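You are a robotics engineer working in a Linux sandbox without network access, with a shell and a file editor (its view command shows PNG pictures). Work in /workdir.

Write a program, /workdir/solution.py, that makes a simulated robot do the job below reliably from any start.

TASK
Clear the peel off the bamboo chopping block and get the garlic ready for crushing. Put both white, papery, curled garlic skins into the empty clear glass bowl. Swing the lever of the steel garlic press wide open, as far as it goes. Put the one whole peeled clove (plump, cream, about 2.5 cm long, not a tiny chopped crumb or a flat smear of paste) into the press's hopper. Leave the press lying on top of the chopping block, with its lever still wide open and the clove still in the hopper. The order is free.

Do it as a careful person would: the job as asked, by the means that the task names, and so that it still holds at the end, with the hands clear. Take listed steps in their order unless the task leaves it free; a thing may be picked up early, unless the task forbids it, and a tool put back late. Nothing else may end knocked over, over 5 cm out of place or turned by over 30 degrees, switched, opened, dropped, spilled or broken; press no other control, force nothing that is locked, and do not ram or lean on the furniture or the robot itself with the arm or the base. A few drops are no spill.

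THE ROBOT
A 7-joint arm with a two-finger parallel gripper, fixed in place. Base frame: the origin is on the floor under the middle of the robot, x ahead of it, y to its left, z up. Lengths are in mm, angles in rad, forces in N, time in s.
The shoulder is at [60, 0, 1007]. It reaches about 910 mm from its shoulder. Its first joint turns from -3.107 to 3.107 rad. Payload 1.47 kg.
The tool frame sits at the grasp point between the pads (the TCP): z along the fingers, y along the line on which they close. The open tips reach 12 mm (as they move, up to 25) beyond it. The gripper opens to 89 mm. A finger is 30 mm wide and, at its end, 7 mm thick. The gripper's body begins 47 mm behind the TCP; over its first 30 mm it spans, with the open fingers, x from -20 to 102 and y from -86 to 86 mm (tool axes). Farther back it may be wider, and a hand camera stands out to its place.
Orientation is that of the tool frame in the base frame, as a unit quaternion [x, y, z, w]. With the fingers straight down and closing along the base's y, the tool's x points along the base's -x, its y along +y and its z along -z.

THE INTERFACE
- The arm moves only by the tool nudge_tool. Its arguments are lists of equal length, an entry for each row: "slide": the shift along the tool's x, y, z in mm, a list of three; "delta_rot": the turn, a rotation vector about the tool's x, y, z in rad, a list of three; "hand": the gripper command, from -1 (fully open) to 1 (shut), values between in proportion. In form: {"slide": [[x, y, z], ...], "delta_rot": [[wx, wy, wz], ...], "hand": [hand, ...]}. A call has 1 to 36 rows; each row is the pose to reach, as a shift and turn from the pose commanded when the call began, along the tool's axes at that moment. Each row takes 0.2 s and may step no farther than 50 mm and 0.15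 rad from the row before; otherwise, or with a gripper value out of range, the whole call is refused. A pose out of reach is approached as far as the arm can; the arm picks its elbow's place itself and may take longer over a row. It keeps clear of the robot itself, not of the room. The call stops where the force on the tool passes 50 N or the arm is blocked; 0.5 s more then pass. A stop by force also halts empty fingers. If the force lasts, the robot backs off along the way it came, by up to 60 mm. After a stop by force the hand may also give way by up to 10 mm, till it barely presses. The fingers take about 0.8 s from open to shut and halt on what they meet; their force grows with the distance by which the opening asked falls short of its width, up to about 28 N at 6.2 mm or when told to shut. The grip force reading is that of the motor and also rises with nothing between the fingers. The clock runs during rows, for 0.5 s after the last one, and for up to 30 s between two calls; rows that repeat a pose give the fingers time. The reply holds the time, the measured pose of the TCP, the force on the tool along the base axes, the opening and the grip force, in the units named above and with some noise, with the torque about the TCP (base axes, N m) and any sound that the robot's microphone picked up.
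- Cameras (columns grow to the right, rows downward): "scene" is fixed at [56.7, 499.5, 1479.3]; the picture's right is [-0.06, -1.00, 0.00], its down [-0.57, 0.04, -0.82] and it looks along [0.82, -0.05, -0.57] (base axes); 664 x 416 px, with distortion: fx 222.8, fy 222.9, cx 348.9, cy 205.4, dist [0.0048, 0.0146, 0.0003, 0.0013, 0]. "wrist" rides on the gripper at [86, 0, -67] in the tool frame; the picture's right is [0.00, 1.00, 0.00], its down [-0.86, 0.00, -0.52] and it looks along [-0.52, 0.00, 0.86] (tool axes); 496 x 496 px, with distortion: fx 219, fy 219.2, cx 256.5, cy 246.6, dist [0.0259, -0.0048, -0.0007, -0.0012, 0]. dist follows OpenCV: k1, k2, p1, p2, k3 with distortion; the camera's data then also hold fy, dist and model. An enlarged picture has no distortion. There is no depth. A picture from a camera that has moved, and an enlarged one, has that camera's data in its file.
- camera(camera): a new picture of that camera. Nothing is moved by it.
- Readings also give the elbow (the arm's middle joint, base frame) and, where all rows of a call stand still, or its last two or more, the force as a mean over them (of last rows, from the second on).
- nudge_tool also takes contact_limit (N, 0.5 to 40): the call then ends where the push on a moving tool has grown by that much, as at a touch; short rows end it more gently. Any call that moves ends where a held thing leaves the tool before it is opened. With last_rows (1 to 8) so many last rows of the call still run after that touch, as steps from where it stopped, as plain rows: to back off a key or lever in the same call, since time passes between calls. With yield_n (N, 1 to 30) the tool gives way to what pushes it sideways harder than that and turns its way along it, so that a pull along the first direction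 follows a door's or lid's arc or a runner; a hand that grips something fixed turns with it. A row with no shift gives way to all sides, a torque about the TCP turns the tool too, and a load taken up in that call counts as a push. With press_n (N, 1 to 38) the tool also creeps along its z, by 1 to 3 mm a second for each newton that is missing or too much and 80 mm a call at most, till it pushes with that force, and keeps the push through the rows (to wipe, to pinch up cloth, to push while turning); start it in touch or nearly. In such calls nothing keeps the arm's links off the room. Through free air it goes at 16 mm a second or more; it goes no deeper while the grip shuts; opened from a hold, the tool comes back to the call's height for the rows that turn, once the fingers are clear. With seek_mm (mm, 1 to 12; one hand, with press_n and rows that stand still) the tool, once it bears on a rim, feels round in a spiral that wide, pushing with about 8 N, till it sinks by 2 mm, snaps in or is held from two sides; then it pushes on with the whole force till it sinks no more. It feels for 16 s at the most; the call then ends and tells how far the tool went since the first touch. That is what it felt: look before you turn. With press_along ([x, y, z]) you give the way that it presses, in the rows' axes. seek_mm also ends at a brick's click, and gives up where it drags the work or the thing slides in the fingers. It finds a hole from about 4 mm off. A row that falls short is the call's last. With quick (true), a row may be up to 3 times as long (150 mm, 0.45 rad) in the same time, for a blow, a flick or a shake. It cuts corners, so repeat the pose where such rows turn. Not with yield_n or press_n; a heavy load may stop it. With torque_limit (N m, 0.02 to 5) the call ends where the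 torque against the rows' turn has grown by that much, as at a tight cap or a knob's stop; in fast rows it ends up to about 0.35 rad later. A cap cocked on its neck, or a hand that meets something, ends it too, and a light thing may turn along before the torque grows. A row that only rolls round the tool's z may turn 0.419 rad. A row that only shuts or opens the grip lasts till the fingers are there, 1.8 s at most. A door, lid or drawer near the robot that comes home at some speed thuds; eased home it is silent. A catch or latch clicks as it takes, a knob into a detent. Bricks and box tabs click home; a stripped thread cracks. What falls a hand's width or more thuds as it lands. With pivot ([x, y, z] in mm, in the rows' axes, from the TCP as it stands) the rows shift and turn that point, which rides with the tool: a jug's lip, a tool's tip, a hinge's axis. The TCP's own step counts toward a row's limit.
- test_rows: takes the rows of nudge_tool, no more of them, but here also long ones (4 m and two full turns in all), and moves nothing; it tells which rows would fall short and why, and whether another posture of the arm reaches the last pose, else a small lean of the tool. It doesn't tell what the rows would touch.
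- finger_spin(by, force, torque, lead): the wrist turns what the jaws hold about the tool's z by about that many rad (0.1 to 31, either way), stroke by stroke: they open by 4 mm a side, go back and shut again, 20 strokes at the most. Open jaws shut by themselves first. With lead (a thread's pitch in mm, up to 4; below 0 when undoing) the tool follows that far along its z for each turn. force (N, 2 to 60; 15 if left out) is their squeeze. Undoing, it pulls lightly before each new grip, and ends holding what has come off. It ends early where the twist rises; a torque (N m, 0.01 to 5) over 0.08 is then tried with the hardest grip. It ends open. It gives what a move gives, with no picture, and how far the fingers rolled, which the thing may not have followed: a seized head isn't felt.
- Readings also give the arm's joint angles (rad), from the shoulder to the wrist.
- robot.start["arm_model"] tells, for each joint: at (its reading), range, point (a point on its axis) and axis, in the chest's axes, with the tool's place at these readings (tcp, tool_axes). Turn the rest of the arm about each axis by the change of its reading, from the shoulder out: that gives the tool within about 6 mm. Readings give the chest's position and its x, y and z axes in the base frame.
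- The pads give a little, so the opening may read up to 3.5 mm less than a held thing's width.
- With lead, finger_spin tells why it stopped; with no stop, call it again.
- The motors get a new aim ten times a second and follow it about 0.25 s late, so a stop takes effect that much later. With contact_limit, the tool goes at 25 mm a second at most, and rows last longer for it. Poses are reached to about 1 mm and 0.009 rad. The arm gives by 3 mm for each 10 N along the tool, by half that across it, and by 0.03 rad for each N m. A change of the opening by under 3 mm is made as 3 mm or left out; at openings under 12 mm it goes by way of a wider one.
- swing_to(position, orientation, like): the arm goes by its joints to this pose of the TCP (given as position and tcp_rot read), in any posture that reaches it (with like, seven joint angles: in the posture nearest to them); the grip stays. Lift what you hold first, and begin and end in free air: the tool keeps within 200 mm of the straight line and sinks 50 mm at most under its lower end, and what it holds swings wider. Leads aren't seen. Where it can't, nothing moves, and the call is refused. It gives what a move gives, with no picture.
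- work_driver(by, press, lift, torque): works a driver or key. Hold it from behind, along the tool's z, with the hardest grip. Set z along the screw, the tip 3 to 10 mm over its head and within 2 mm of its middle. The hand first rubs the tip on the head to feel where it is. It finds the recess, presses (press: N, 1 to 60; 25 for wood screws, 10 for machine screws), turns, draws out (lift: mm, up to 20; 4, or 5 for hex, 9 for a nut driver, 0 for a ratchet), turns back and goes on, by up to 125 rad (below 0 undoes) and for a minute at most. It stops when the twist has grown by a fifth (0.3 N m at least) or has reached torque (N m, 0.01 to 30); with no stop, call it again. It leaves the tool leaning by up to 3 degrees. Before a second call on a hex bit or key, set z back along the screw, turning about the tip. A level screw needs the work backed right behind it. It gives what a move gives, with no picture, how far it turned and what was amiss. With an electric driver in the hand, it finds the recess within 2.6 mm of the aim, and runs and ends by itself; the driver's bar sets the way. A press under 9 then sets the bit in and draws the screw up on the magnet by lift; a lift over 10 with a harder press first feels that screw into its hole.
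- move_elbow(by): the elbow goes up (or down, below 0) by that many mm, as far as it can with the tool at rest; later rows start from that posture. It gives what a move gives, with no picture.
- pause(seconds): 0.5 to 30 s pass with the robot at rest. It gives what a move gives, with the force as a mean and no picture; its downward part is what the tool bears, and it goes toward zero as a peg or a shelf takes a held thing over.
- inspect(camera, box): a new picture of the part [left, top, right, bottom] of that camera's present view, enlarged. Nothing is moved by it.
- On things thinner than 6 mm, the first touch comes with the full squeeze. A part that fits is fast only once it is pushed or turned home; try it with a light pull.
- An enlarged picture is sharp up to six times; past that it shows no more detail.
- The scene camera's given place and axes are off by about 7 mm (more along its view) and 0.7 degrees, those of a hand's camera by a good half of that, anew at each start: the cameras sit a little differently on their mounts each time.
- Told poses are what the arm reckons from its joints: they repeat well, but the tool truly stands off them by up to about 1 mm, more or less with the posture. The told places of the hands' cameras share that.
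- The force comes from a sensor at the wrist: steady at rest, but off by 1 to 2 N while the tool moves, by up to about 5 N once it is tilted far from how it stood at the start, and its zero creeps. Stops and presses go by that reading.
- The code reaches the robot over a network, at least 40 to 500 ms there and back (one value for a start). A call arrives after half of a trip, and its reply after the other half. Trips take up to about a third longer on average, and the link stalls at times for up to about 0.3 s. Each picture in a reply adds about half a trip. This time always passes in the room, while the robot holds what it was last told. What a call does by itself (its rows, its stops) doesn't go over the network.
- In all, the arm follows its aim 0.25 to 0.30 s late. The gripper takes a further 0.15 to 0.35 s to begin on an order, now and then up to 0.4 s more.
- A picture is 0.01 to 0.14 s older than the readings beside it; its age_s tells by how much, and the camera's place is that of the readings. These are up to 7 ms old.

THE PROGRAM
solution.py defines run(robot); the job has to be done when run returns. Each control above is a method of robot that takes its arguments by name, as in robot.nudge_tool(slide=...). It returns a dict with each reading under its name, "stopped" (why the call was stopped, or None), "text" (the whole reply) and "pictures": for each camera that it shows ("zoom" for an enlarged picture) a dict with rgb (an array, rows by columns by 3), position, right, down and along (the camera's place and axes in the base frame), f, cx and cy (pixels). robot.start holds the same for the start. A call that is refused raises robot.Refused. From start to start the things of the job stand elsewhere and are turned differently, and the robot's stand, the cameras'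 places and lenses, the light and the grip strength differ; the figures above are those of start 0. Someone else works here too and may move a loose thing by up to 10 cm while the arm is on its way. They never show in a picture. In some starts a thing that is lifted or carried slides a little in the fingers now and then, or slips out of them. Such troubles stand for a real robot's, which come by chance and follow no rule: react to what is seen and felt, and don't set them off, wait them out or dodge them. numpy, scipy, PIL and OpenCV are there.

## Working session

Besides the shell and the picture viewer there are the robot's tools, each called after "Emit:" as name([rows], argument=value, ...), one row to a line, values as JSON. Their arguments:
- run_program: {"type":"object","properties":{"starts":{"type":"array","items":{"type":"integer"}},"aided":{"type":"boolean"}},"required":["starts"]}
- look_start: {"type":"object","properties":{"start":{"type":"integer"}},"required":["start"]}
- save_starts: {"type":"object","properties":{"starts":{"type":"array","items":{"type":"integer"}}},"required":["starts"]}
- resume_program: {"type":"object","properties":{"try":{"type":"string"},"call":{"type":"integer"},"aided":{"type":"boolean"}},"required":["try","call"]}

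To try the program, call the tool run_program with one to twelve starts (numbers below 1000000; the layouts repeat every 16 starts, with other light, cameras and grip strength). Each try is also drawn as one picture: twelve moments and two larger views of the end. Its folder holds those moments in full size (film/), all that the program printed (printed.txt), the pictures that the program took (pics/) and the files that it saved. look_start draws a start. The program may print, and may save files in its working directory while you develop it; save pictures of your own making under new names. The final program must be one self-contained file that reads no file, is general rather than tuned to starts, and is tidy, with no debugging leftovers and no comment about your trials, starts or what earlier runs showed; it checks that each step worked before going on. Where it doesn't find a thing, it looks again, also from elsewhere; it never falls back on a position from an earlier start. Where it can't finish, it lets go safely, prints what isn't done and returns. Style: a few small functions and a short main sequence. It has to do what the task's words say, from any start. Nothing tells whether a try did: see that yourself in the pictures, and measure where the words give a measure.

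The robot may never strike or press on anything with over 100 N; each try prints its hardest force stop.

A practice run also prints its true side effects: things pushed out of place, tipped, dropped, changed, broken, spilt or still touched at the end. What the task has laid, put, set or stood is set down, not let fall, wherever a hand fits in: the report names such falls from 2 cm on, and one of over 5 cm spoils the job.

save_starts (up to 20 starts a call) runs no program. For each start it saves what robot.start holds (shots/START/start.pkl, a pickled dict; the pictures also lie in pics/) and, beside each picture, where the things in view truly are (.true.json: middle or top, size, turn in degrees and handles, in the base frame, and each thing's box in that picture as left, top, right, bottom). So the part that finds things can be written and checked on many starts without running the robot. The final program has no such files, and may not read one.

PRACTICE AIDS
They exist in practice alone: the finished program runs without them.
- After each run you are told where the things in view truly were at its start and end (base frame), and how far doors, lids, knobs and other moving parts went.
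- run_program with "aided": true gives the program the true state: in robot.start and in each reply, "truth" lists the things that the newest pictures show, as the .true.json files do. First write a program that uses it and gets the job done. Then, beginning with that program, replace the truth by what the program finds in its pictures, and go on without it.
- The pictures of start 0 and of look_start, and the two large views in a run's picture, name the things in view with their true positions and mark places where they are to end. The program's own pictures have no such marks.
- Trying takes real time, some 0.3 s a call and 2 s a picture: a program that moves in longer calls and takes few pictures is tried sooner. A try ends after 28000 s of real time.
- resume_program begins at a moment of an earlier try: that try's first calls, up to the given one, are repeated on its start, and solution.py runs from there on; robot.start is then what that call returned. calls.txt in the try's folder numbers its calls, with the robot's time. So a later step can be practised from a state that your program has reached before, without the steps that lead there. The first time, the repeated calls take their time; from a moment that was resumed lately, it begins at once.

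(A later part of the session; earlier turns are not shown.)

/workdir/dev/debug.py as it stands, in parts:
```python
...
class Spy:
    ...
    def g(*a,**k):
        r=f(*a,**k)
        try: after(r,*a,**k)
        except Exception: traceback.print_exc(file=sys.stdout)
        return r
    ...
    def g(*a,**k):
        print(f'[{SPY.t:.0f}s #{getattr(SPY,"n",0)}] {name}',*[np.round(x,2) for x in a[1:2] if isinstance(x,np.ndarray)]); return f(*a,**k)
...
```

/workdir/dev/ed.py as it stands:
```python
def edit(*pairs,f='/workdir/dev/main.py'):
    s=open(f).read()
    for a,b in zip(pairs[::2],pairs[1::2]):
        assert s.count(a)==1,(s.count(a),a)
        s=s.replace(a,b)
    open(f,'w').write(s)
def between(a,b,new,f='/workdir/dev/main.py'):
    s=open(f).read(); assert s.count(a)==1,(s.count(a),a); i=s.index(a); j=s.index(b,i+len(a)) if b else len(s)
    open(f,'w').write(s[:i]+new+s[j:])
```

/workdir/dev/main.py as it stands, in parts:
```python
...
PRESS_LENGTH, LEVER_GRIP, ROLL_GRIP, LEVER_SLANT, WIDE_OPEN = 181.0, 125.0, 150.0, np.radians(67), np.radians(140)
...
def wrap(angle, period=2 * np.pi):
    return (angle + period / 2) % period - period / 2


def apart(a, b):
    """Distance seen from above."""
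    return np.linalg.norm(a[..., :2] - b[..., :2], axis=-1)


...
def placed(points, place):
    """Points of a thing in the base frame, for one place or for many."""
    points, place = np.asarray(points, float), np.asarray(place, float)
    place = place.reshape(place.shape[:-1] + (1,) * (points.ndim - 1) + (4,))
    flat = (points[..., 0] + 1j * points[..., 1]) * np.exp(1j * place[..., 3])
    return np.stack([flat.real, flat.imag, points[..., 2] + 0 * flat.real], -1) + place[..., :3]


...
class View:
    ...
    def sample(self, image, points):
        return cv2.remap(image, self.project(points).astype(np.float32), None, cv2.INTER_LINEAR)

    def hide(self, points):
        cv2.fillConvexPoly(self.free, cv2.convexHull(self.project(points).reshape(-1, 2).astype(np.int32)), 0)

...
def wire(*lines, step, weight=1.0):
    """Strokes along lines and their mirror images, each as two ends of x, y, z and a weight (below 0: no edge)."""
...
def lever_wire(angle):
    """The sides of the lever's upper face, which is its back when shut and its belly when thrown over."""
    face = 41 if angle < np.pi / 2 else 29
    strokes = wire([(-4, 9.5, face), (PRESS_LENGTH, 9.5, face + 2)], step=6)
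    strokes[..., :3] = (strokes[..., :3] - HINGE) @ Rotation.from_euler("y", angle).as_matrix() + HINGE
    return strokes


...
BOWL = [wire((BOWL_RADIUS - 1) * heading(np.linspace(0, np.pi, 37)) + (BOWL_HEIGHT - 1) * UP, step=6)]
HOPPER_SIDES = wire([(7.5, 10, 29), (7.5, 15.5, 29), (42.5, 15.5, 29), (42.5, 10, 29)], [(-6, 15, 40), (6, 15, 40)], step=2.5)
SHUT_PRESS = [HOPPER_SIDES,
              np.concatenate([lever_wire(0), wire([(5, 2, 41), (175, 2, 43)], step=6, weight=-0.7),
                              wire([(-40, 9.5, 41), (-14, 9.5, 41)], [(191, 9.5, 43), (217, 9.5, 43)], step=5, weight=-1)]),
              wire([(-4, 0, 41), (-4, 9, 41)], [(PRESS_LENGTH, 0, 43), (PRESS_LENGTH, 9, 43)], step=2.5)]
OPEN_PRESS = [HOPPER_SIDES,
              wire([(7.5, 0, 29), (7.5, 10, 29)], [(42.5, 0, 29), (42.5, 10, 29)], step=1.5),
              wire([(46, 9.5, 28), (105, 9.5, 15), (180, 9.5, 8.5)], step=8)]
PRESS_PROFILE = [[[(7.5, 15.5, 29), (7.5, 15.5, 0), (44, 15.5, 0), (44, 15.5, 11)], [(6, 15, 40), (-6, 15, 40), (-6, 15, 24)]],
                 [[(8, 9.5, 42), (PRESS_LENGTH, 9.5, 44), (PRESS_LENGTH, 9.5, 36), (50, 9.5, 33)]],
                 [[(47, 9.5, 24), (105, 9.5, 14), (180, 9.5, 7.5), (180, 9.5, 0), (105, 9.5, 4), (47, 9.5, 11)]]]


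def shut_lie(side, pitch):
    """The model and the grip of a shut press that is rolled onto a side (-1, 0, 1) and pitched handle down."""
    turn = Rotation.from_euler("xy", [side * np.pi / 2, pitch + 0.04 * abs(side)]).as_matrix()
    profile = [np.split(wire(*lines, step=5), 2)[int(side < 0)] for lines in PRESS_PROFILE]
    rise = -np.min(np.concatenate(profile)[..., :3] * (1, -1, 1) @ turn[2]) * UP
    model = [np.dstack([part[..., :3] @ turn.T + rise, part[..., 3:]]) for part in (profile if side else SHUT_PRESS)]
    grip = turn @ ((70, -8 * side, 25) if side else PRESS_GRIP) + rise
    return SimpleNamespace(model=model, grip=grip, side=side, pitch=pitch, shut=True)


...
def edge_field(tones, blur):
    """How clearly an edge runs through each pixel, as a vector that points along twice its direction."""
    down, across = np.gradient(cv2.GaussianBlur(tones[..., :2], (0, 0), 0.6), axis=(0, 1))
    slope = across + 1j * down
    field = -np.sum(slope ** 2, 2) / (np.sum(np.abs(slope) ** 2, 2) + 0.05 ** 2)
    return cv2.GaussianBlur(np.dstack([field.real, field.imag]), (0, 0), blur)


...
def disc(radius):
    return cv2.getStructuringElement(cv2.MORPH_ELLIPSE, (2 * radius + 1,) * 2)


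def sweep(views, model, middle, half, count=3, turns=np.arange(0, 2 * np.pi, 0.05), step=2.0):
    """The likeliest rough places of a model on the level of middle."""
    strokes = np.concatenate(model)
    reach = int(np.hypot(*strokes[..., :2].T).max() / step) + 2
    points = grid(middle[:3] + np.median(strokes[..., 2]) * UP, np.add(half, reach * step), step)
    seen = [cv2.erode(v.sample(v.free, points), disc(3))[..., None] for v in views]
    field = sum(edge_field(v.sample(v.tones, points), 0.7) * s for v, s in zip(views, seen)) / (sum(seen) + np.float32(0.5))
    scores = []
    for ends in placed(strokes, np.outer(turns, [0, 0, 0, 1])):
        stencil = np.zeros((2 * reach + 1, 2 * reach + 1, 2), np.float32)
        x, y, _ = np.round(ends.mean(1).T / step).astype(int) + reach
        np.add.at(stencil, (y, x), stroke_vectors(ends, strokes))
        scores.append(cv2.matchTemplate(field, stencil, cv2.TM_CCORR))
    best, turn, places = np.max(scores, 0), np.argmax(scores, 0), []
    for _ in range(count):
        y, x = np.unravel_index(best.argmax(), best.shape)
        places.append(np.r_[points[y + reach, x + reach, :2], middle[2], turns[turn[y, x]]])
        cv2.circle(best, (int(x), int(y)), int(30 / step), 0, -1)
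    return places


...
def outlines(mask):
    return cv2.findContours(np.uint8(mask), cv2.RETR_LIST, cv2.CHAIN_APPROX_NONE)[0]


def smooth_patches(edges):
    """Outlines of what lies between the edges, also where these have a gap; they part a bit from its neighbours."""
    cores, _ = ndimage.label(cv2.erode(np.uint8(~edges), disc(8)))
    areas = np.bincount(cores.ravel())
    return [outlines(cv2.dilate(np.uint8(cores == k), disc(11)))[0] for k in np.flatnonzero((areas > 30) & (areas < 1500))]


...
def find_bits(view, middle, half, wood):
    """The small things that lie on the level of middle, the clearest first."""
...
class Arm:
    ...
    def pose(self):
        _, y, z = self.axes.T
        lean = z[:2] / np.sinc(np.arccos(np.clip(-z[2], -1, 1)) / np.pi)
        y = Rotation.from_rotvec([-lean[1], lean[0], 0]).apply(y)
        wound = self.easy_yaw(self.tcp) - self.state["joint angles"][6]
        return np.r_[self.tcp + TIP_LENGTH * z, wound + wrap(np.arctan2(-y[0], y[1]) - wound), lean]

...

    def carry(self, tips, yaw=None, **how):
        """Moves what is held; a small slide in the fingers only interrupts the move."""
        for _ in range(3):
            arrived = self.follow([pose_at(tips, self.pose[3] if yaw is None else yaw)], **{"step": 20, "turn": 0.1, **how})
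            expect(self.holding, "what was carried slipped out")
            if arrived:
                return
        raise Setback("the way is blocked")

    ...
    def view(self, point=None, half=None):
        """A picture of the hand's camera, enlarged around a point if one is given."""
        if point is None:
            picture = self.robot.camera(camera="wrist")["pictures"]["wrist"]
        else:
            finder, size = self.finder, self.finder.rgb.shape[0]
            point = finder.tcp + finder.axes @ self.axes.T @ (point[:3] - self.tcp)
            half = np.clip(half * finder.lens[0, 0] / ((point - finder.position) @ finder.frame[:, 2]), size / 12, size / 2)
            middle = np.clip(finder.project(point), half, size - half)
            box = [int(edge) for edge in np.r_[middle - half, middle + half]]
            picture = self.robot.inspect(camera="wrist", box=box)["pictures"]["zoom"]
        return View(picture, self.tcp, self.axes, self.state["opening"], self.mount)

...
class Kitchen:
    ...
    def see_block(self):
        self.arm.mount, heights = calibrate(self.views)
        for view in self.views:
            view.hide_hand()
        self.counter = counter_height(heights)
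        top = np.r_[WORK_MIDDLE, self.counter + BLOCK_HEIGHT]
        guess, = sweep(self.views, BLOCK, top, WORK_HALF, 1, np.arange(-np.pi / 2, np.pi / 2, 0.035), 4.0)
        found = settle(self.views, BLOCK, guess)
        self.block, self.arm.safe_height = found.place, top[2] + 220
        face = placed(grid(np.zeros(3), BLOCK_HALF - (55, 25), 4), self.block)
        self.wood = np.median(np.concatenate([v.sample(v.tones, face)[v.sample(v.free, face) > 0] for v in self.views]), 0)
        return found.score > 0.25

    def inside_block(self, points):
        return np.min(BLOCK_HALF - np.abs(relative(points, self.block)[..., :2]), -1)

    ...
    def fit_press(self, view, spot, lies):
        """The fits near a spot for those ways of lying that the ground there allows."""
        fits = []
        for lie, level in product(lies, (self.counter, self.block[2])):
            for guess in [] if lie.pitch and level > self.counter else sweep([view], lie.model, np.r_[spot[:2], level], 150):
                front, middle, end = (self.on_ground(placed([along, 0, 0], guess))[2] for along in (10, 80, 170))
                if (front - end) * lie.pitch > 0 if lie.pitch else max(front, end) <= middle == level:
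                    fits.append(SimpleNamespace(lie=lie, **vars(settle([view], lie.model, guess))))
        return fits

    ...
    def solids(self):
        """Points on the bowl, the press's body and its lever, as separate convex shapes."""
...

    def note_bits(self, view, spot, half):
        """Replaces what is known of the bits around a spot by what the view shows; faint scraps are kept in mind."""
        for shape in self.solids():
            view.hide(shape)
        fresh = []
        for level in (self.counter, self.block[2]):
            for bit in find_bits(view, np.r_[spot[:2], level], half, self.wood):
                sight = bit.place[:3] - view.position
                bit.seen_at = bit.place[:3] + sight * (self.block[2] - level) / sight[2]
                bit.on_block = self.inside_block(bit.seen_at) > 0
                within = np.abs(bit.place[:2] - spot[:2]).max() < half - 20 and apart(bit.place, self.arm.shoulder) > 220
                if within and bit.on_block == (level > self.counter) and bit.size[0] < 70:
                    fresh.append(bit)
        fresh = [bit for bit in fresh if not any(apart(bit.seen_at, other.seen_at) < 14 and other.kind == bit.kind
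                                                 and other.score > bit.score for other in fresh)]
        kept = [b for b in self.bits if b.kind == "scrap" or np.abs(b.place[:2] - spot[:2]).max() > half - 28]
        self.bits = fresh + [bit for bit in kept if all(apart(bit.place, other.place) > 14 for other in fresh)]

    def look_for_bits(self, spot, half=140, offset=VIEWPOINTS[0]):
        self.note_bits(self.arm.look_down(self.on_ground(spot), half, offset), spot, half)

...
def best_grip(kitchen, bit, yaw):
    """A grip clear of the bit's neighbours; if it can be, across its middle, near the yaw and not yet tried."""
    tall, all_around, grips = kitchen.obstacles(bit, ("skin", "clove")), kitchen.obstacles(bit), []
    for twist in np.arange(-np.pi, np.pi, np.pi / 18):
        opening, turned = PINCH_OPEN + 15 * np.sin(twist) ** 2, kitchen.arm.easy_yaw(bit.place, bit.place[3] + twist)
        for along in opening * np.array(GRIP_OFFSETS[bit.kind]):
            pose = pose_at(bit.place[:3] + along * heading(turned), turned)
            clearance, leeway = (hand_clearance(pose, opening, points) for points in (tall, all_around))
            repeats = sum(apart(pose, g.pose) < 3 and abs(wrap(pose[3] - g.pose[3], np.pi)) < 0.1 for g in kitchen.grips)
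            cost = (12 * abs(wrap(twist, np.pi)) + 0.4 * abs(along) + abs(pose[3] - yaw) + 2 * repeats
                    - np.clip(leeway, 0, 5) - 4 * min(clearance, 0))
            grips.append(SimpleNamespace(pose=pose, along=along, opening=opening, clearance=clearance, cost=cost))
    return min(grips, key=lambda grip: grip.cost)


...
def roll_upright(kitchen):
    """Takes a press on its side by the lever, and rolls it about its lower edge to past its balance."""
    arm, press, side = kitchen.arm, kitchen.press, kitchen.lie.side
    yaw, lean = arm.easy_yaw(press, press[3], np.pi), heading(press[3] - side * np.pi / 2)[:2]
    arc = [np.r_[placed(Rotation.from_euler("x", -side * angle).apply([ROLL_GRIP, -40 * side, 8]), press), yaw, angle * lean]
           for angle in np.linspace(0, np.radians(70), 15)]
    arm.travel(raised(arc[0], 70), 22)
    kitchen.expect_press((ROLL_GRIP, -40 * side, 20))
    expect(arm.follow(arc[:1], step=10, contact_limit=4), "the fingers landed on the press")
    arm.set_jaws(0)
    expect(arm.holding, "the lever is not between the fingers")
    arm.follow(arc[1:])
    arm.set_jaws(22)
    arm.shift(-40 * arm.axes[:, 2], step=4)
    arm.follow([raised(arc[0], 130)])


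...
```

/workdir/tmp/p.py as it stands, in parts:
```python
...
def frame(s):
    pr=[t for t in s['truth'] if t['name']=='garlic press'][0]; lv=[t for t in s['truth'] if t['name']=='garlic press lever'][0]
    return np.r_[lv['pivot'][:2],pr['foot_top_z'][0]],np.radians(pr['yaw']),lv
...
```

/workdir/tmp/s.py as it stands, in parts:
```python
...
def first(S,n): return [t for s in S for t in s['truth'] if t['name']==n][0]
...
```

```bash
cd /workdir; cat > tmp/e.py <<'E'
exec(open('/workdir/dev/ed.py').read())
src=open('/workdir/dev/main.py').read()
a=src.index('HOPPER_SIDES = wire'); b=src.index('def shut_lie')
edit(src[a:b],'''HOPPER_SIDES = wire([(7.5, 10, 29), (7.5, 15.5, 29), (42.5, 15.5, 29), (42.5, 10, 29)], [(-6, 15, 40), (6, 15, 40)],
                    step=2.5)
LEVER_BLANKS = [wire([(5, 2, 41), (175, 2, 43)], step=6, weight=-0.7),
                wire([(-40, 9.5, 41), (-14, 9.5, 41)], [(191, 9.5, 43), (217, 9.5, 43)], step=5, weight=-1)]
SHUT_PRESS = [HOPPER_SIDES,
              np.concatenate([lever_wire(0), *LEVER_BLANKS]),
              wire([(-4, 0, 41), (-4, 9, 41)], [(PRESS_LENGTH, 0, 43), (PRESS_LENGTH, 9, 43)], step=2.5)]
OPEN_PRESS = [HOPPER_SIDES,
              wire([(7.5, 0, 29), (7.5, 10, 29)], [(42.5, 0, 29), (42.5, 10, 29)], step=1.5),
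              wire([(46, 9.5, 28), (105, 9.5, 15), (180, 9.5, 8.5)], step=8)]
PRESS_PROFILE = [[[(7.5, 15.5, 29), (7.5, 15.5, 0), (44, 15.5, 0), (44, 15.5, 11)],
                  [(6, 15, 40), (-6, 15, 40), (-6, 15, 24)]],
                 [[(8, 9.5, 42), (PRESS_LENGTH, 9.5, 44), (PRESS_LENGTH, 9.5, 36), (50, 9.5, 33)]],
                 [[(47, 9.5, 24), (105, 9.5, 14), (180, 9.5, 7.5), (180, 9.5, 0), (105, 9.5, 4), (47, 9.5, 11)]]]


''')
edit('''    field = sum(edge_field(v.sample(v.tones, points), 0.7) * s for v, s in zip(views, seen)) / (sum(seen) + np.float32(0.5))
''','''    field = sum(edge_field(v.sample(v.tones, points), 0.7) * s for v, s in zip(views, seen))
    field /= sum(seen) + np.float32(0.5)
''')
edit('''    return [outlines(cv2.dilate(np.uint8(cores == k), disc(11)))[0] for k in np.flatnonzero((areas > 30) & (areas < 1500))]
''','''    small = np.flatnonzero((areas > 30) & (areas < 1500))
    return [outlines(cv2.dilate(np.uint8(cores == k), disc(11)))[0] for k in small]
''')
edit('''    def carry(self, tips, yaw=None, **how):''','''    def carry(self, tips, yaw=None, step=20, turn=0.1, **limits):''')
edit('''self.pose[3] if yaw is None else yaw)], **{"step": 20, "turn": 0.1, **how})''','''self.pose[3] if yaw is None else yaw)], step, turn, **limits)''')
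edit('''            half = np.clip(half * finder.lens[0, 0] / ((point - finder.position) @ finder.frame[:, 2]), size / 12, size / 2)
''','''            depth = (point - finder.position) @ finder.frame[:, 2]
            half = np.clip(half * finder.lens[0, 0] / depth, size / 12, size / 2)
''')
edit('''        self.wood = np.median(np.concatenate([v.sample(v.tones, face)[v.sample(v.free, face) > 0] for v in self.views]), 0)
''','''        tones = [view.sample(view.tones, face)[view.sample(view.free, face) > 0] for view in self.views]
        self.wood = np.median(np.concatenate(tones), 0)
''')
edit('''            for guess in [] if lie.pitch and level > self.counter else sweep([view], lie.model, np.r_[spot[:2], level], 150):
''','''            if lie.pitch and level > self.counter:
                continue
            for guess in sweep([view], lie.model, np.r_[spot[:2], level], 150):
''')
src=open('/workdir/dev/main.py').read()
a=src.index('    def note_bits'); b=src.index('    def look_for_bits')
edit(src[a:b],'''    def bits_in(self, view, spot, half):
        """The bits around a spot, each on the level that its line of sight meets first."""
        bits = []
        for level in (self.counter, self.block[2]):
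            for bit in find_bits(view, np.r_[spot[:2], level], half, self.wood):
                sight = bit.place[:3] - view.position
                bit.seen_at = bit.place[:3] + sight * (self.block[2] - level) / sight[2]
                bit.on_block = self.inside_block(bit.seen_at) > 0
                within = np.abs(bit.place[:2] - spot[:2]).max() < half - 20 and bit.size[0] < 70
                if within and bit.on_block == (level > self.counter) and apart(bit.place, self.arm.shoulder) > 220:
                    bits.append(bit)
        return [bit for bit in bits if not any(apart(bit.seen_at, other.seen_at) < 14 and other.kind == bit.kind
                                               and other.score > bit.score for other in bits)]

    def note_bits(self, view, spot, half):
        """Replaces what is known of the bits around a spot by what the view shows; faint scraps are kept in mind."""
        for shape in self.solids():
            view.hide(shape)
        fresh = self.bits_in(view, spot, half)
        kept = [b for b in self.bits if b.kind == "scrap" or np.abs(b.place[:2] - spot[:2]).max() > half - 28]
        self.bits = fresh + [bit for bit in kept if all(apart(bit.place, other.place) > 14 for other in fresh)]

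''')
edit('''            repeats = sum(apart(pose, g.pose) < 3 and abs(wrap(pose[3] - g.pose[3], np.pi)) < 0.1 for g in kitchen.grips)
''','''            repeats = sum(apart(pose, g.pose) < 3 and abs(wrap(turned - g.pose[3], np.pi)) < 0.1 for g in kitchen.grips)
''')
edit('''    arc = [np.r_[placed(Rotation.from_euler("x", -side * angle).apply([ROLL_GRIP, -40 * side, 8]), press), yaw, angle * lean]
''','''    tips = [ROLL_GRIP, -40 * side, 8]
    arc = [np.r_[placed(Rotation.from_euler("x", -side * angle).apply(tips), press), yaw, angle * lean]
''')
E
python3 tmp/e.py; awk 'length>120{print FILENAME":"FNR": "$0}' dev/main.py; wc -l dev/main.py; sed -n 572,1130p dev/main.py
```

```text
1126 dev/main.py
        views = []
        for offset, yaw, pitch in SURVEY:
            self.put_camera(self.shoulder + offset + shift, yaw, pitch, FULL_OPEN)
            views.append(self.view())
        return views


# ---------------------------------------------------------------- what is where

class Kitchen:
    """The latest sightings, and the ways of looking again."""

    def __init__(self, arm):
        self.arm, self.bits, self.mishaps, self.doubted, self.grips = arm, [], [], [], []
        self.bowl = self.press = self.lie = self.lever = None
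        self.skins_in_bowl, self.loaded, self.bowl_shift = 0, False, np.zeros(2)
        self.find_block()
        for spot in self.quarters():
            self.look_for_bits(spot)
        self.find_bowl()

    def find_block(self):
        for shift in SURVEY_SHIFTS:
            self.views = self.arm.survey(shift)
            with suppress(*UNREADABLE):
                if self.see_block():
                    return
        raise Missing("the chopping block was not found")

    def see_block(self):
        self.arm.mount, heights = calibrate(self.views)
        for view in self.views:
            view.hide_hand()
        self.counter = counter_height(heights)
        top = np.r_[WORK_MIDDLE, self.counter + BLOCK_HEIGHT]
        guess, = sweep(self.views, BLOCK, top, WORK_HALF, 1, np.arange(-np.pi / 2, np.pi / 2, 0.035), 4.0)
        found = settle(self.views, BLOCK, guess)
        self.block, self.arm.safe_height = found.place, top[2] + 220
        face = placed(grid(np.zeros(3), BLOCK_HALF - (55, 25), 4), self.block)
        tones = [view.sample(view.tones, face)[view.sample(view.free, face) > 0] for view in self.views]
        self.wood = np.median(np.concatenate(tones), 0)
        return found.score > 0.25

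    def inside_block(self, points):
        return np.min(BLOCK_HALF - np.abs(relative(points, self.block)[..., :2]), -1)

    def on_ground(self, point):
        return np.r_[point[:2], self.block[2] if self.inside_block(point[:3]) > 0 else self.counter]

    def spots(self, model, middle, known):
        """Where to look for a thing: at the known spots, then wherever older and newer surveys suggest it."""
        yield from known
        for shift in [None] + SURVEY_SHIFTS:
            if shift is not None:
                self.views = self.arm.survey(shift)
            for level in (self.counter, self.block[2]):
                guesses = sweep(self.views, model, np.r_[WORK_MIDDLE, level], WORK_HALF)
                fits = sorted((settle(self.views, model, guess) for guess in guesses), key=lambda fit: -fit.score)
                yield from (placed(middle, fit.place) for fit in fits if self.on_ground(fit.place)[2] == level)

    def see_bowl(self, view, spot):
        """Tells whether the view shows a see-through bowl near the spot, and notes its place."""
        guess, = sweep([view], BOWL, self.on_ground(spot), 120, 1, [0.0])
        found = settle([view], BOWL, guess)
        rings = (placed(BOWL[0][..., :3] * (size, size, 1), found.place) for size in (0.65, 1.25))
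        within, around = (np.median(view.sample(view.tones, ring)[..., 0]) for ring in rings)
        seen = found.score > 0.55 and abs(within - around) < 0.4
        if seen:
            self.bowl = found.place * [1, 1, 1, 0]
        return seen

    def find_bowl(self):
        for spot in self.spots(BOWL, np.zeros(3), [] if self.bowl is None else [self.bowl[:3]]):
            if self.see_bowl(self.arm.look_down(spot + BOWL_HEIGHT * UP, 130), spot):
                return
        raise Missing("the bowl was not found")

    def track_bowl(self):
        """Finds the bowl again, if it can from where the hand is."""
        if not self.see_bowl(self.arm.view(), self.bowl):
            self.find_bowl()

    def count_skins_in_bowl(self):
        """Goes by the area that is paler than the floor around it; glints are too narrow to count."""
        self.find_bowl()
        floor = self.bowl[:3] + BOWL_FLOOR * UP
        view, points = self.arm.view(floor, 70), grid(floor + 7 * UP, 60, 0.5)
        grey = cv2.cvtColor(view.sample(view.rgb, points), cv2.COLOR_RGB2GRAY)
        pale = np.uint8(grey > 1.12 * cv2.medianBlur(grey, 101))
        area = cv2.morphologyEx(pale, cv2.MORPH_OPEN, disc(8))[apart(points, floor) < 45].sum() / 4
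        self.skins_in_bowl = int(area > 180) + int(area > 520)

    def fit_press(self, view, spot, lies):
        """The fits near a spot for those ways of lying that the ground there allows."""
        fits = []
        for lie, level in product(lies, (self.counter, self.block[2])):
            if lie.pitch and level > self.counter:
                continue
            for guess in sweep([view], lie.model, np.r_[spot[:2], level], 150):
                front, middle, end = (self.on_ground(placed([along, 0, 0], guess))[2] for along in (10, 80, 170))
                if (front - end) * lie.pitch > 0 if lie.pitch else max(front, end) <= middle == level:
                    fits.append(SimpleNamespace(lie=lie, **vars(settle([view], lie.model, guess))))
        return fits

    def find_press(self):
        middle = np.array([50.0, 0, 0])
        known = [] if self.press is None else [placed(middle, self.press)] + self.mishaps[:1]
        for spot in self.spots(SHUT_PRESS, middle, known):
            for _ in range(2):
                view = self.arm.look_down(self.on_ground(spot) + 30 * UP, 180, (-90, 0, 0), self.arm.bearing(spot))
                fits = self.fit_press(view, spot, UPRIGHT)
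                if not any(fit.score > (0.52 if fit.lie.shut else 0.62) for fit in fits):
                    fits += self.fit_press(view, spot, FALLEN)
                found = max(fits, key=lambda fit: fit.score + 0.06 * abs(fit.lie.side), default=None)
                if found is None or found.score < 0.25:
                    break
                if apart(placed(middle, found.place), spot) < 30 and found.score > 0.42:
                    return self.read_press(view, found)
                spot = placed(middle, found.place)
        raise Missing("the press was not found")

    def read_press(self, view, found):
        self.press, self.lie, self.lever, self.loaded = found.place, found.lie, 0.0, False
        if not self.lie.shut:
            angles = np.radians(np.arange(40, 151, 2))
            self.lever = max(angles, key=lambda angle: agreement([view], [lever_wire(angle)], found.place[None]))
            inside = placed(grid(HOPPER - 14 * UP, (13, 11), 0.5), self.press)
            close = self.arm.view(placed(HOPPER, self.press), 60)
            self.loaded = np.mean(close.sample(close.tones, inside)[..., 1] - self.wood[1] > -0.16) > 0.15

    def found_anew(self, place):
        """Whether the last thing that a close look missed was then found at the same place again."""
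        return any(apart(place, earlier) < 3 for earlier in self.doubted)

    def still_there(self, model, place, around, least=0.55):
        """Whether a thing, seen from just over one of its points, is in its place."""
        if self.found_anew(place):
            return True
        found = settle([self.arm.view(placed(around, place), 110)], model, place)
        there = found.score > least and apart(placed(around, found.place), placed(around, place)) < 6
        self.doubted = [] if there else [place]
        return there

    def expect_press(self, around):
        expect(self.still_there(self.lie.model, self.press, around, 0.35 if self.lie.shut else 0.55),
               "the press is no longer where it was")

    def solids(self):
        """Points on the bowl, the press's body and its lever, as separate convex shapes."""
        shapes = []
        if self.bowl is not None:
            rim = BOWL[0][:, 0, :3]
            shapes.append(placed(np.concatenate([rim, rim * [0.9, 0.9, 0.5], rim * [0.5, 0.5, 0]]), self.bowl))
        if self.press is not None:
            body = np.concatenate(OPEN_PRESS)[:, 0, :3]
            shapes += [placed(np.concatenate([body, body * [1, 1, 0]]), self.press),
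                       placed(lever_wire(self.lever)[:, 0, :3], self.press)]
        return shapes

    def bits_in(self, view, spot, half):
        """The bits around a spot, each on the level that its line of sight meets first."""
        bits = []
        for level in (self.counter, self.block[2]):
            for bit in find_bits(view, np.r_[spot[:2], level], half, self.wood):
                sight = bit.place[:3] - view.position
                bit.seen_at = bit.place[:3] + sight * (self.block[2] - level) / sight[2]
                bit.on_block = self.inside_block(bit.seen_at) > 0
                within = np.abs(bit.place[:2] - spot[:2]).max() < half - 20 and bit.size[0] < 70
                if within and bit.on_block == (level > self.counter) and apart(bit.place, self.arm.shoulder) > 220:
                    bits.append(bit)
        return [bit for bit in bits if not any(apart(bit.seen_at, other.seen_at) < 14 and other.kind == bit.kind
                                               and other.score > bit.score for other in bits)]

    def note_bits(self, view, spot, half):
        """Replaces what is known of the bits around a spot by what the view shows; faint scraps are kept in mind."""
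        for shape in self.solids():
            view.hide(shape)
        fresh = self.bits_in(view, spot, half)
        kept = [b for b in self.bits if b.kind == "scrap" or np.abs(b.place[:2] - spot[:2]).max() > half - 28]
        self.bits = fresh + [bit for bit in kept if all(apart(bit.place, other.place) > 14 for other in fresh)]

    def look_for_bits(self, spot, half=140, offset=VIEWPOINTS[0]):
        self.note_bits(self.arm.look_down(self.on_ground(spot), half, offset), spot, half)

    def quarters(self):
        return list(placed(np.r_[BLOCK_HALF / 2, 0] * [(-1, -1, 0), (1, -1, 0), (1, 1, 0), (-1, 1, 0)], self.block))

    def note_mishap(self):
        """Remembers where the hand is, if it is down where something may have been lost."""
        spot = self.arm.pose[:3]
        if spot[2] < self.block[2] + 100:
            self.mishaps = [spot] + [other for other in self.mishaps if apart(other, spot) > 60]

    def known(self, kind, on_block=True):
        """The bits of a kind, the likeliest first."""
        return sorted((b for b in self.bits if b.kind == kind and b.on_block == on_block), key=lambda b: b.misfit)

    def search(self, kind):
        """Bits of a kind; with none known, it looks where things went wrong, all over the block and at scraps."""
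        for offset in VIEWPOINTS:
            for spot in self.mishaps[:4] + self.quarters():
                if not self.known(kind):
                    self.look_for_bits(spot, offset=offset)
            for scrap in self.known("scrap")[:2]:
                if not self.known(kind):
                    self.look_for_bits(scrap.place, 70, offset)
            found = self.known(kind) or self.known(kind, on_block=False)
            if found:
                return found
        raise Missing(f"no {kind} was found")

    def same_bit(self, bit, within):
        near = [other for other in self.bits if other.kind == bit.kind and apart(other.place, bit.place) < within]
        return min(near, key=lambda other: apart(other.place, bit.place), default=None)

    def find_again(self, bit):
        for offset in VIEWPOINTS:
            self.look_for_bits(bit.place, 90, offset)
            if self.same_bit(bit, 70):
                return self.same_bit(bit, 70)
        raise Setback(f"the {bit.kind} is gone")

    def look_closer(self, bit):
        """The bit as it is seen from just over it."""
        if self.found_anew(bit.place):
            return bit
        self.note_bits(self.arm.view(bit.place, 60), bit.place, 55)
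        found = self.same_bit(bit, 6)
        self.doubted = [] if found else [bit.place]
        expect(found, f"the {bit.kind} is no longer where it was")
        return found

    def obstacles(self, bit, kinds=("skin", "clove", "scrap")):
        """Points on the solid things and on the other bits of the given kinds."""
        others = [bit_outline(b) for b in self.bits if b is not bit and b.kind in kinds and b.score > 3]
        return np.concatenate(self.solids() + [placed(BLOCK[0][:, 0, :3], self.block)] + others)


# ---------------------------------------------------------------- picking up bits

def hand_clearance(pose, opening, points):
    """How far the points stay outside the hand."""
    ahead, across, down = ((points - pose[:3]) @ tool_axes(pose)).T
    gaps = [np.abs(across) - opening / 2 - np.interp(-down, [0, 46, 60, 70], [7, 19, 38, 70]),
            ahead - np.interp(-down, [60, 70], [15, 102]), -ahead - np.interp(-down, [60, 90], [15, 55])]
    return np.min(np.max(gaps, 0)[down < -2], initial=99)


def best_grip(kitchen, bit, yaw):
    """A grip clear of the bit's neighbours; if it can be, across its middle, near the yaw and not yet tried."""
    tall, all_around, grips = kitchen.obstacles(bit, ("skin", "clove")), kitchen.obstacles(bit), []
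    for twist in np.arange(-np.pi, np.pi, np.pi / 18):
        opening, turned = PINCH_OPEN + 15 * np.sin(twist) ** 2, kitchen.arm.easy_yaw(bit.place, bit.place[3] + twist)
        for along in opening * np.array(GRIP_OFFSETS[bit.kind]):
            pose = pose_at(bit.place[:3] + along * heading(turned), turned)
            clearance, leeway = (hand_clearance(pose, opening, points) for points in (tall, all_around))
            repeats = sum(apart(pose, g.pose) < 3 and abs(wrap(turned - g.pose[3], np.pi)) < 0.1 for g in kitchen.grips)
            cost = (12 * abs(wrap(twist, np.pi)) + 0.4 * abs(along) + abs(pose[3] - yaw) + 2 * repeats
                    - np.clip(leeway, 0, 5) - 4 * min(clearance, 0))
            grips.append(SimpleNamespace(pose=pose, along=along, opening=opening, clearance=clearance, cost=cost))
    return min(grips, key=lambda grip: grip.cost)


def straddle(kitchen, bit, yaw):
    """Sets the finger tips on the ground on both sides of a bit."""
    arm, bit = kitchen.arm, kitchen.find_again(bit)
    grip = best_grip(kitchen, bit, yaw)
    arm.travel(raised(grip.pose, 45), grip.opening)
    bit = kitchen.look_closer(bit)
    grip = best_grip(kitchen, bit, grip.pose[3])
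    expect(grip.clearance > -4, f"there is no room for the fingers around the {bit.kind}")
    kitchen.grips.append(grip)
    arm.jaws = grip.opening
    arm.follow([raised(grip.pose, 45), raised(grip.pose, 30)], step=15)
    expect(arm.lower(grip.pose[:3], 12) < 5, f"the fingers landed on something beside the {bit.kind}")
    kitchen.bits = [other for other in kitchen.bits if other is not bit]


def rake_closer(kitchen):
    """Draws the straddled bit in with the outer finger, to where the hand can take it upright."""
    arm, points = kitchen.arm, kitchen.obstacles(None)
    inward = arm.bearing(arm.pose) + np.pi
    inward += wrap(arm.pose[3] + np.pi / 2 - inward, np.pi)
    ends = [pose_at(arm.pose[:3] + 55 * heading(inward + side), arm.pose[3]) for side in (0, -0.3, 0.3, -0.6, 0.6)]
    room = [min(hand_clearance(end, arm.jaws, points), kitchen.inside_block(end[:3]) - 15, 5) for end in ends]
    arm.follow([ends[np.argmax(room)]], step=4, contact_limit=10)
    arm.shift(3 * heading(inward + np.pi))
    kitchen.look_for_bits(arm.pose, 90)


def pick_up(kitchen, bit, yaw, lift, force):
    """Tells whether the bit is in the fingers; one too far out for a level grip is only drawn closer."""
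    straddle(kitchen, bit, yaw)
    if abs(kitchen.arm.axes[2, 1]) > 0.03 and kitchen.inside_block(kitchen.arm.pose[:3]) > 0:
        rake_closer(kitchen)
    else:
        kitchen.arm.pinch(lift, force)
    return kitchen.arm.holding


# ---------------------------------------------------------------- the bowl and the skins

def slide_bowl(kitchen, by):
    """Takes the bowl by the near side of its rim and slides it over the counter."""
    arm, outward = kitchen.arm, kitchen.arm.bearing(kitchen.bowl)
    rim = kitchen.bowl[:3] - (BOWL_RADIUS - 2) * heading(outward) + BOWL_HEIGHT * UP
    arm.travel(pose_at(rim + 30 * UP, outward + np.pi / 2), 30)
    expect(arm.shift(-46 * UP, step=10, contact_limit=3), "the fingers landed on the bowl")
    arm.set_jaws(0)
    start = arm.pose
    arm.shift(np.r_[by, 0], step=5, contact_limit=10)
    kitchen.bowl_shift += (arm.pose - start)[:2]
    arm.release()
    kitchen.find_bowl()


def make_room(kitchen, point):
    """Slides the bowl away from a point, unless a new look shows that it has been moved already."""
    before = kitchen.bowl
    kitchen.find_bowl()
    if apart(before, kitchen.bowl) < 10:
        slide_bowl(kitchen, (before[:2] - point[:2]) * 42 / apart(before, point))


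def return_bowl(kitchen):
    """Slides the bowl back if it was slid aside; tells whether it stood in its place already."""
    if np.linalg.norm(kitchen.bowl_shift) < 10:
        return True
    kitchen.find_bowl()
    slide_bowl(kitchen, -kitchen.bowl_shift)
    return False


def lay_in_bowl(kitchen):
    arm = kitchen.arm
    for _ in range(4):
        height, yaw = max(kitchen.bowl[2] + BOWL_HEIGHT + 10, kitchen.block[2] + 30), arm.easy_yaw(kitchen.bowl)
        spot = kitchen.bowl[:3] + BOWL_FLOOR * UP + (13 if kitchen.skins_in_bowl else -13) * heading(yaw)
        arm.carry(np.r_[arm.pose[:2], height], step=10)
        arm.carry(np.r_[spot[:2], height], yaw, step=25)
        if not kitchen.still_there(BOWL, kitchen.bowl, BOWL_HEIGHT * UP):
            kitchen.track_bowl()
        elif arm.lower(spot, 25) < 22:
            arm.shift(UP)
            return arm.release()
    raise Setback("the skin did not get down to the bowl's floor")


def clear_skins(kitchen):
    """Takes one more step with the skins; tells whether both were in the bowl already."""
    arm = kitchen.arm
    kitchen.count_skins_in_bowl()
    skins = kitchen.known("skin") if kitchen.skins_in_bowl == 2 else kitchen.search("skin")
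    if not skins:
        return True
    skin = min(skins[:2], key=lambda bit: best_grip(kitchen, bit, arm.easy_yaw(bit.place)).cost)
    if not skin.on_block and apart(skin.place, kitchen.bowl) < BOWL_RADIUS + 32:
        make_room(kitchen, skin.place)
    elif pick_up(kitchen, skin, arm.easy_yaw(skin.place), lift=-2, force=8):
        lay_in_bowl(kitchen)
    return False


# ---------------------------------------------------------------- the press

def lever_grip(places, angle):
    """The finger tips and the way of the fingers that hold the lever at an angle."""
    ahead = heading(places[..., 3])
    tips = placed(HINGE, places) + LEVER_GRIP * (np.cos(angle + 0.035) * ahead + np.sin(angle + 0.035) * UP)
    return tips, np.sin(angle - LEVER_SLANT) * ahead - np.cos(angle - LEVER_SLANT) * UP


def room_to_open(kitchen, clove, places):
    """By how much each need of opening and loading the press is met at these places."""
    arm = kitchen.arm
    hinge, end, overhang, behind, beyond = (placed([s, 0, 0], places) for s in (0, PRESS_LENGTH, -140, -200, 300))
    crosswise = np.abs(wrap(places[..., 3] - arm.bearing(places) - np.pi / 2, np.pi))
    return np.array([kitchen.inside_block(hinge) - 40, kitchen.inside_block(end) - 40,
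                     off_line(clove, hinge, end) - 55, off_line(clove, hinge, overhang) - 110,
                     off_line(kitchen.bowl, behind, beyond) - BOWL_RADIUS - 40, 150 * (np.pi / 4 - crosswise),
                     arm.spare_reach(*lever_grip(places, 0)) - 8, arm.spare_reach(*lever_grip(places, WIDE_OPEN)) - 8])


def room_to_roll(kitchen, clove, places):
    """The same for rolling it upright, with the hand lying low between it and the robot."""
    hinge, end, tips, palm = (placed([s, kitchen.lie.side * y, 0], places)
                              for s, y in ((0, -15), (PRESS_LENGTH, -15), (ROLL_GRIP, 0), (ROLL_GRIP, 140)))
    far, near = (apart(point, kitchen.arm.shoulder) for point in (tips, palm))
    return np.array([kitchen.inside_block(hinge) - 50, kitchen.inside_block(end) - 50, kitchen.inside_block(palm),
                     off_line(clove, hinge, end) - 65, off_line(clove, tips, palm) - 65,
                     off_line(kitchen.bowl, tips, palm) - BOWL_RADIUS - 110, far - near - 90, far - 490, 600 - far])


def best_place(kitchen, room):
    spots = placed(grid(np.zeros(3), BLOCK_HALF - 35, 10).reshape(-1, 3), kitchen.block)
    places = np.concatenate([np.c_[spots, np.full(len(spots), turn)] for turn in np.arange(0, 2 * np.pi, 0.087)])
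    end = placed([PRESS_LENGTH, 0, 0], places)
    scraps = [off_line(bit.place, places, end) - bit.size[0] / 2 - 22 for bit in kitchen.bits]
    crowding = np.exp(-room(places) / 12).sum(0) + np.exp(-np.min(scraps, 0, initial=99) / 12)
    return places[crowding.argmin()]


def move_press(kitchen, goal):
    """Carries the press and lays it level; an open one is held from the side away from its lever."""
    arm, press, lie = kitchen.arm, kitchen.press, kitchen.lie
    turn, level_grip = wrap(goal[3] - press[3]), shut_lie(lie.side, 0).grip
    yaw = arm.easy_yaw((press + goal) / 2, press[3] + np.pi + turn / 2, np.pi if lie.shut else 2 * np.pi) - turn / 2
    grip = np.r_[placed(lie.grip, press), yaw, -lie.pitch * heading(press[3])[:2]]
    if hand_clearance(grip, 52, placed(BOWL[0][:, 0, :3], kitchen.bowl)) < -8:
        return make_room(kitchen, grip)
    arm.travel(backed(grip, 70), 52)
    kitchen.expect_press(lie.grip + 23 * UP)
    arm.follow([backed(grip, 45)], step=15)
    if not arm.follow([grip], step=10, contact_limit=5):
        expect(arm.pose[2] < grip[2] + 14, "the fingers landed on the press")
        arm.shift(3 * UP)
        level_grip = level_grip + (arm.pose[2] - grip[2]) * UP
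    arm.set_jaws(0)
    expect(29 < arm.state["opening"] < 40, "the press is not between the fingers")
    height = max(kitchen.bowl[2] + BOWL_HEIGHT + 20, goal[2] + 25) + level_grip[2]
    target = placed(level_grip, goal)
    arm.carry(np.r_[grip[:2], height], step=15)
    arm.carry(np.r_[target[:2], height], yaw + turn, turn=0.08)
    arm.lower(target, 10, touch=4)
    kitchen.press = goal
    arm.release()


def roll_upright(kitchen):
    """Takes a press on its side by the lever, and rolls it about its lower edge to past its balance."""
    arm, press, side = kitchen.arm, kitchen.press, kitchen.lie.side
    yaw, lean = arm.easy_yaw(press, press[3], np.pi), heading(press[3] - side * np.pi / 2)[:2]
    tips = [ROLL_GRIP, -40 * side, 8]
    arc = [np.r_[placed(Rotation.from_euler("x", -side * angle).apply(tips), press), yaw, angle * lean]
           for angle in np.linspace(0, np.radians(70), 15)]
    arm.travel(raised(arc[0], 70), 22)
    kitchen.expect_press((ROLL_GRIP, -40 * side, 20))
    expect(arm.follow(arc[:1], step=10, contact_limit=4), "the fingers landed on the press")
    arm.set_jaws(0)
    expect(arm.holding, "the lever is not between the fingers")
    arm.follow(arc[1:])
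    arm.set_jaws(22)
    arm.shift(-40 * arm.axes[:, 2], step=4)
    arm.follow([raised(arc[0], 130)])


def swing_lever(kitchen):
    arm, press = kitchen.arm, kitchen.press
    yaw = arm.easy_yaw(press, press[3])
    arc = [pose_at(lever_grip(press, angle)[0], yaw, angle - LEVER_SLANT)
           for angle in np.linspace(kitchen.lever, WIDE_OPEN + 0.017, 29)]
    arm.travel(backed(arc[0], 75), 45)
    if kitchen.lie.shut:
        kitchen.expect_press((LEVER_GRIP, 0, 40))
    if arm.follow(arc[:1], step=8, contact_limit=5):
        arm.set_jaws(0)
        if 15 < arm.state["opening"] < 25:
            arm.follow(arc[1:])
    arm.set_jaws(45)
    arm.shift(-75 * arm.axes[:, 2])


def load_clove(kitchen, clove):
    """Brings the clove in from the handle's side, away from the raised lever, and lets it go on the hopper's rim."""
    arm = kitchen.arm
    if not pick_up(kitchen, clove, arm.easy_yaw(kitchen.press, kitchen.press[3] + np.pi), lift=2, force=6):
        return
    height = kitchen.block[2] + HOPPER[2] + 10
    arm.carry(np.r_[arm.pose[:2], height], step=10)
    along, across, _ = relative(arm.pose[:3], kitchen.press)
    arm.carry(placed([max(along, 45), across, HOPPER[2] + 10], kitchen.press), step=15)
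    for _ in range(3):
        yaw = arm.easy_yaw(kitchen.press, kitchen.press[3] + np.pi)
        arm.carry(placed([45, np.copysign(50, across), HOPPER[2] + 10], kitchen.press), yaw, step=15)
        press = kitchen.press
        if kitchen.still_there(OPEN_PRESS, press, HOPPER):
            rim = HOPPER + (1 - kitchen.grips[-1].along, 0, 0)
            arm.carry(placed(rim + (8, 0, 10), press), step=10, contact_limit=4)
            arm.carry(placed(rim + 8 * UP, press), step=10, contact_limit=4)
            arm.lower(placed(rim, press), 6)
            arm.shift(1.5 * UP)
            arm.release()
            kitchen.note_mishap()
            return arm.shift(15 * heading(press[3]) + 40 * UP, step=15)
        kitchen.find_press()
        arm.travel(pose_at(placed([45, np.copysign(50, across), HOPPER[2] + 10], kitchen.press), yaw))
    raise Setback("the press does not stay in sight")


def press_on_block(kitchen):
    ends = [[-5, 0, 0], [PRESS_LENGTH, 0, 0]]
    return (kitchen.press is not None and kitchen.press[2] > kitchen.counter
            and kitchen.inside_block(placed(ends, kitchen.press)).min() > 10)


def lever_open(kitchen):
    return kitchen.lever is not None and kitchen.lever > WIDE_OPEN - 0.1


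def ready_press(kitchen):
    """Takes one more step with the press; tells whether it lay open and loaded on the block already."""
    kitchen.find_press()
    if press_on_block(kitchen) and lever_open(kitchen) and kitchen.loaded:
        return True
    clove = None if kitchen.loaded else kitchen.search("clove")[0]
    room = partial(room_to_roll if kitchen.lie.side else room_to_open, kitchen, clove.place if clove else kitchen.bowl)
    goal = best_place(kitchen, room)
    if not press_on_block(kitchen):
        move_press(kitchen, goal)
    elif lever_open(kitchen) and (best_grip(kitchen, clove, np.pi).clearance > 0 or apart(goal, kitchen.press) < 10):
        load_clove(kitchen, clove)
    elif lever_open(kitchen) or room(kitchen.press).min() < min(room(goal).min(), 0) - 15:
        move_press(kitchen, goal)
    elif kitchen.lie.side:
        roll_upright(kitchen)
    else:
        swing_lever(kitchen)
    return False


# ---------------------------------------------------------------- the job

def achieve(kitchen, step):
    """Repeats a step until a new look shows its goal met; tells whether it came to that."""
    for _ in range(TRIES):
        try:
            if step(kitchen):
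                return True
        except (Setback, kitchen.arm.robot.Refused, *UNREADABLE) as setback:
            print(f"Setback: {setback}.")
            kitchen.note_mishap()
            kitchen.arm.let_go()
            if isinstance(setback, Missing):
                break
    return False


def report(kitchen):
    goals = {"both skins in the bowl": kitchen.skins_in_bowl == 2, "the press on the block": press_on_block(kitchen),
             "the lever wide open": lever_open(kitchen), "the clove in the hopper": kitchen.loaded}
    missing = [goal for goal, met in goals.items() if not met]
    print("Not done: " + ", ".join(missing) + "." if missing else "Done: " + ", ".join(goals) + ".")


def run(robot):
    arm = Arm(robot)
    try:
        kitchen = Kitchen(arm)
    except (Setback, robot.Refused, *UNREADABLE) as setback:
        print(f"Nothing is done: {setback}.")
        return arm.let_go()
    unfinished = [step for step in (clear_skins, ready_press) if not achieve(kitchen, step)]
    for step in unfinished + [return_bowl]:
        achieve(kitchen, step)
    report(kitchen)
```

```bash
cd /workdir; cp dev/main.py solution.py; cp dev/main.py dev/main_043.py; python3 -c "exec(open('solution.py').read())"; grep -n "truth\|open(\|pickle" solution.py
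```

```text
944:def room_to_open(kitchen, clove, places):
1067:def lever_open(kitchen):
1074:    if press_on_block(kitchen) and lever_open(kitchen) and kitchen.loaded:
1081:    elif lever_open(kitchen) and (best_grip(kitchen, clove, np.pi).clearance > 0 or apart(goal, kitchen.press) < 10):
1083:    elif lever_open(kitchen) or room(kitchen.press).min() < min(room(goal).min(), 0) - 15:
1111:             "the lever wide open": lever_open(kitchen), "the clove in the hopper": kitchen.loaded}
```

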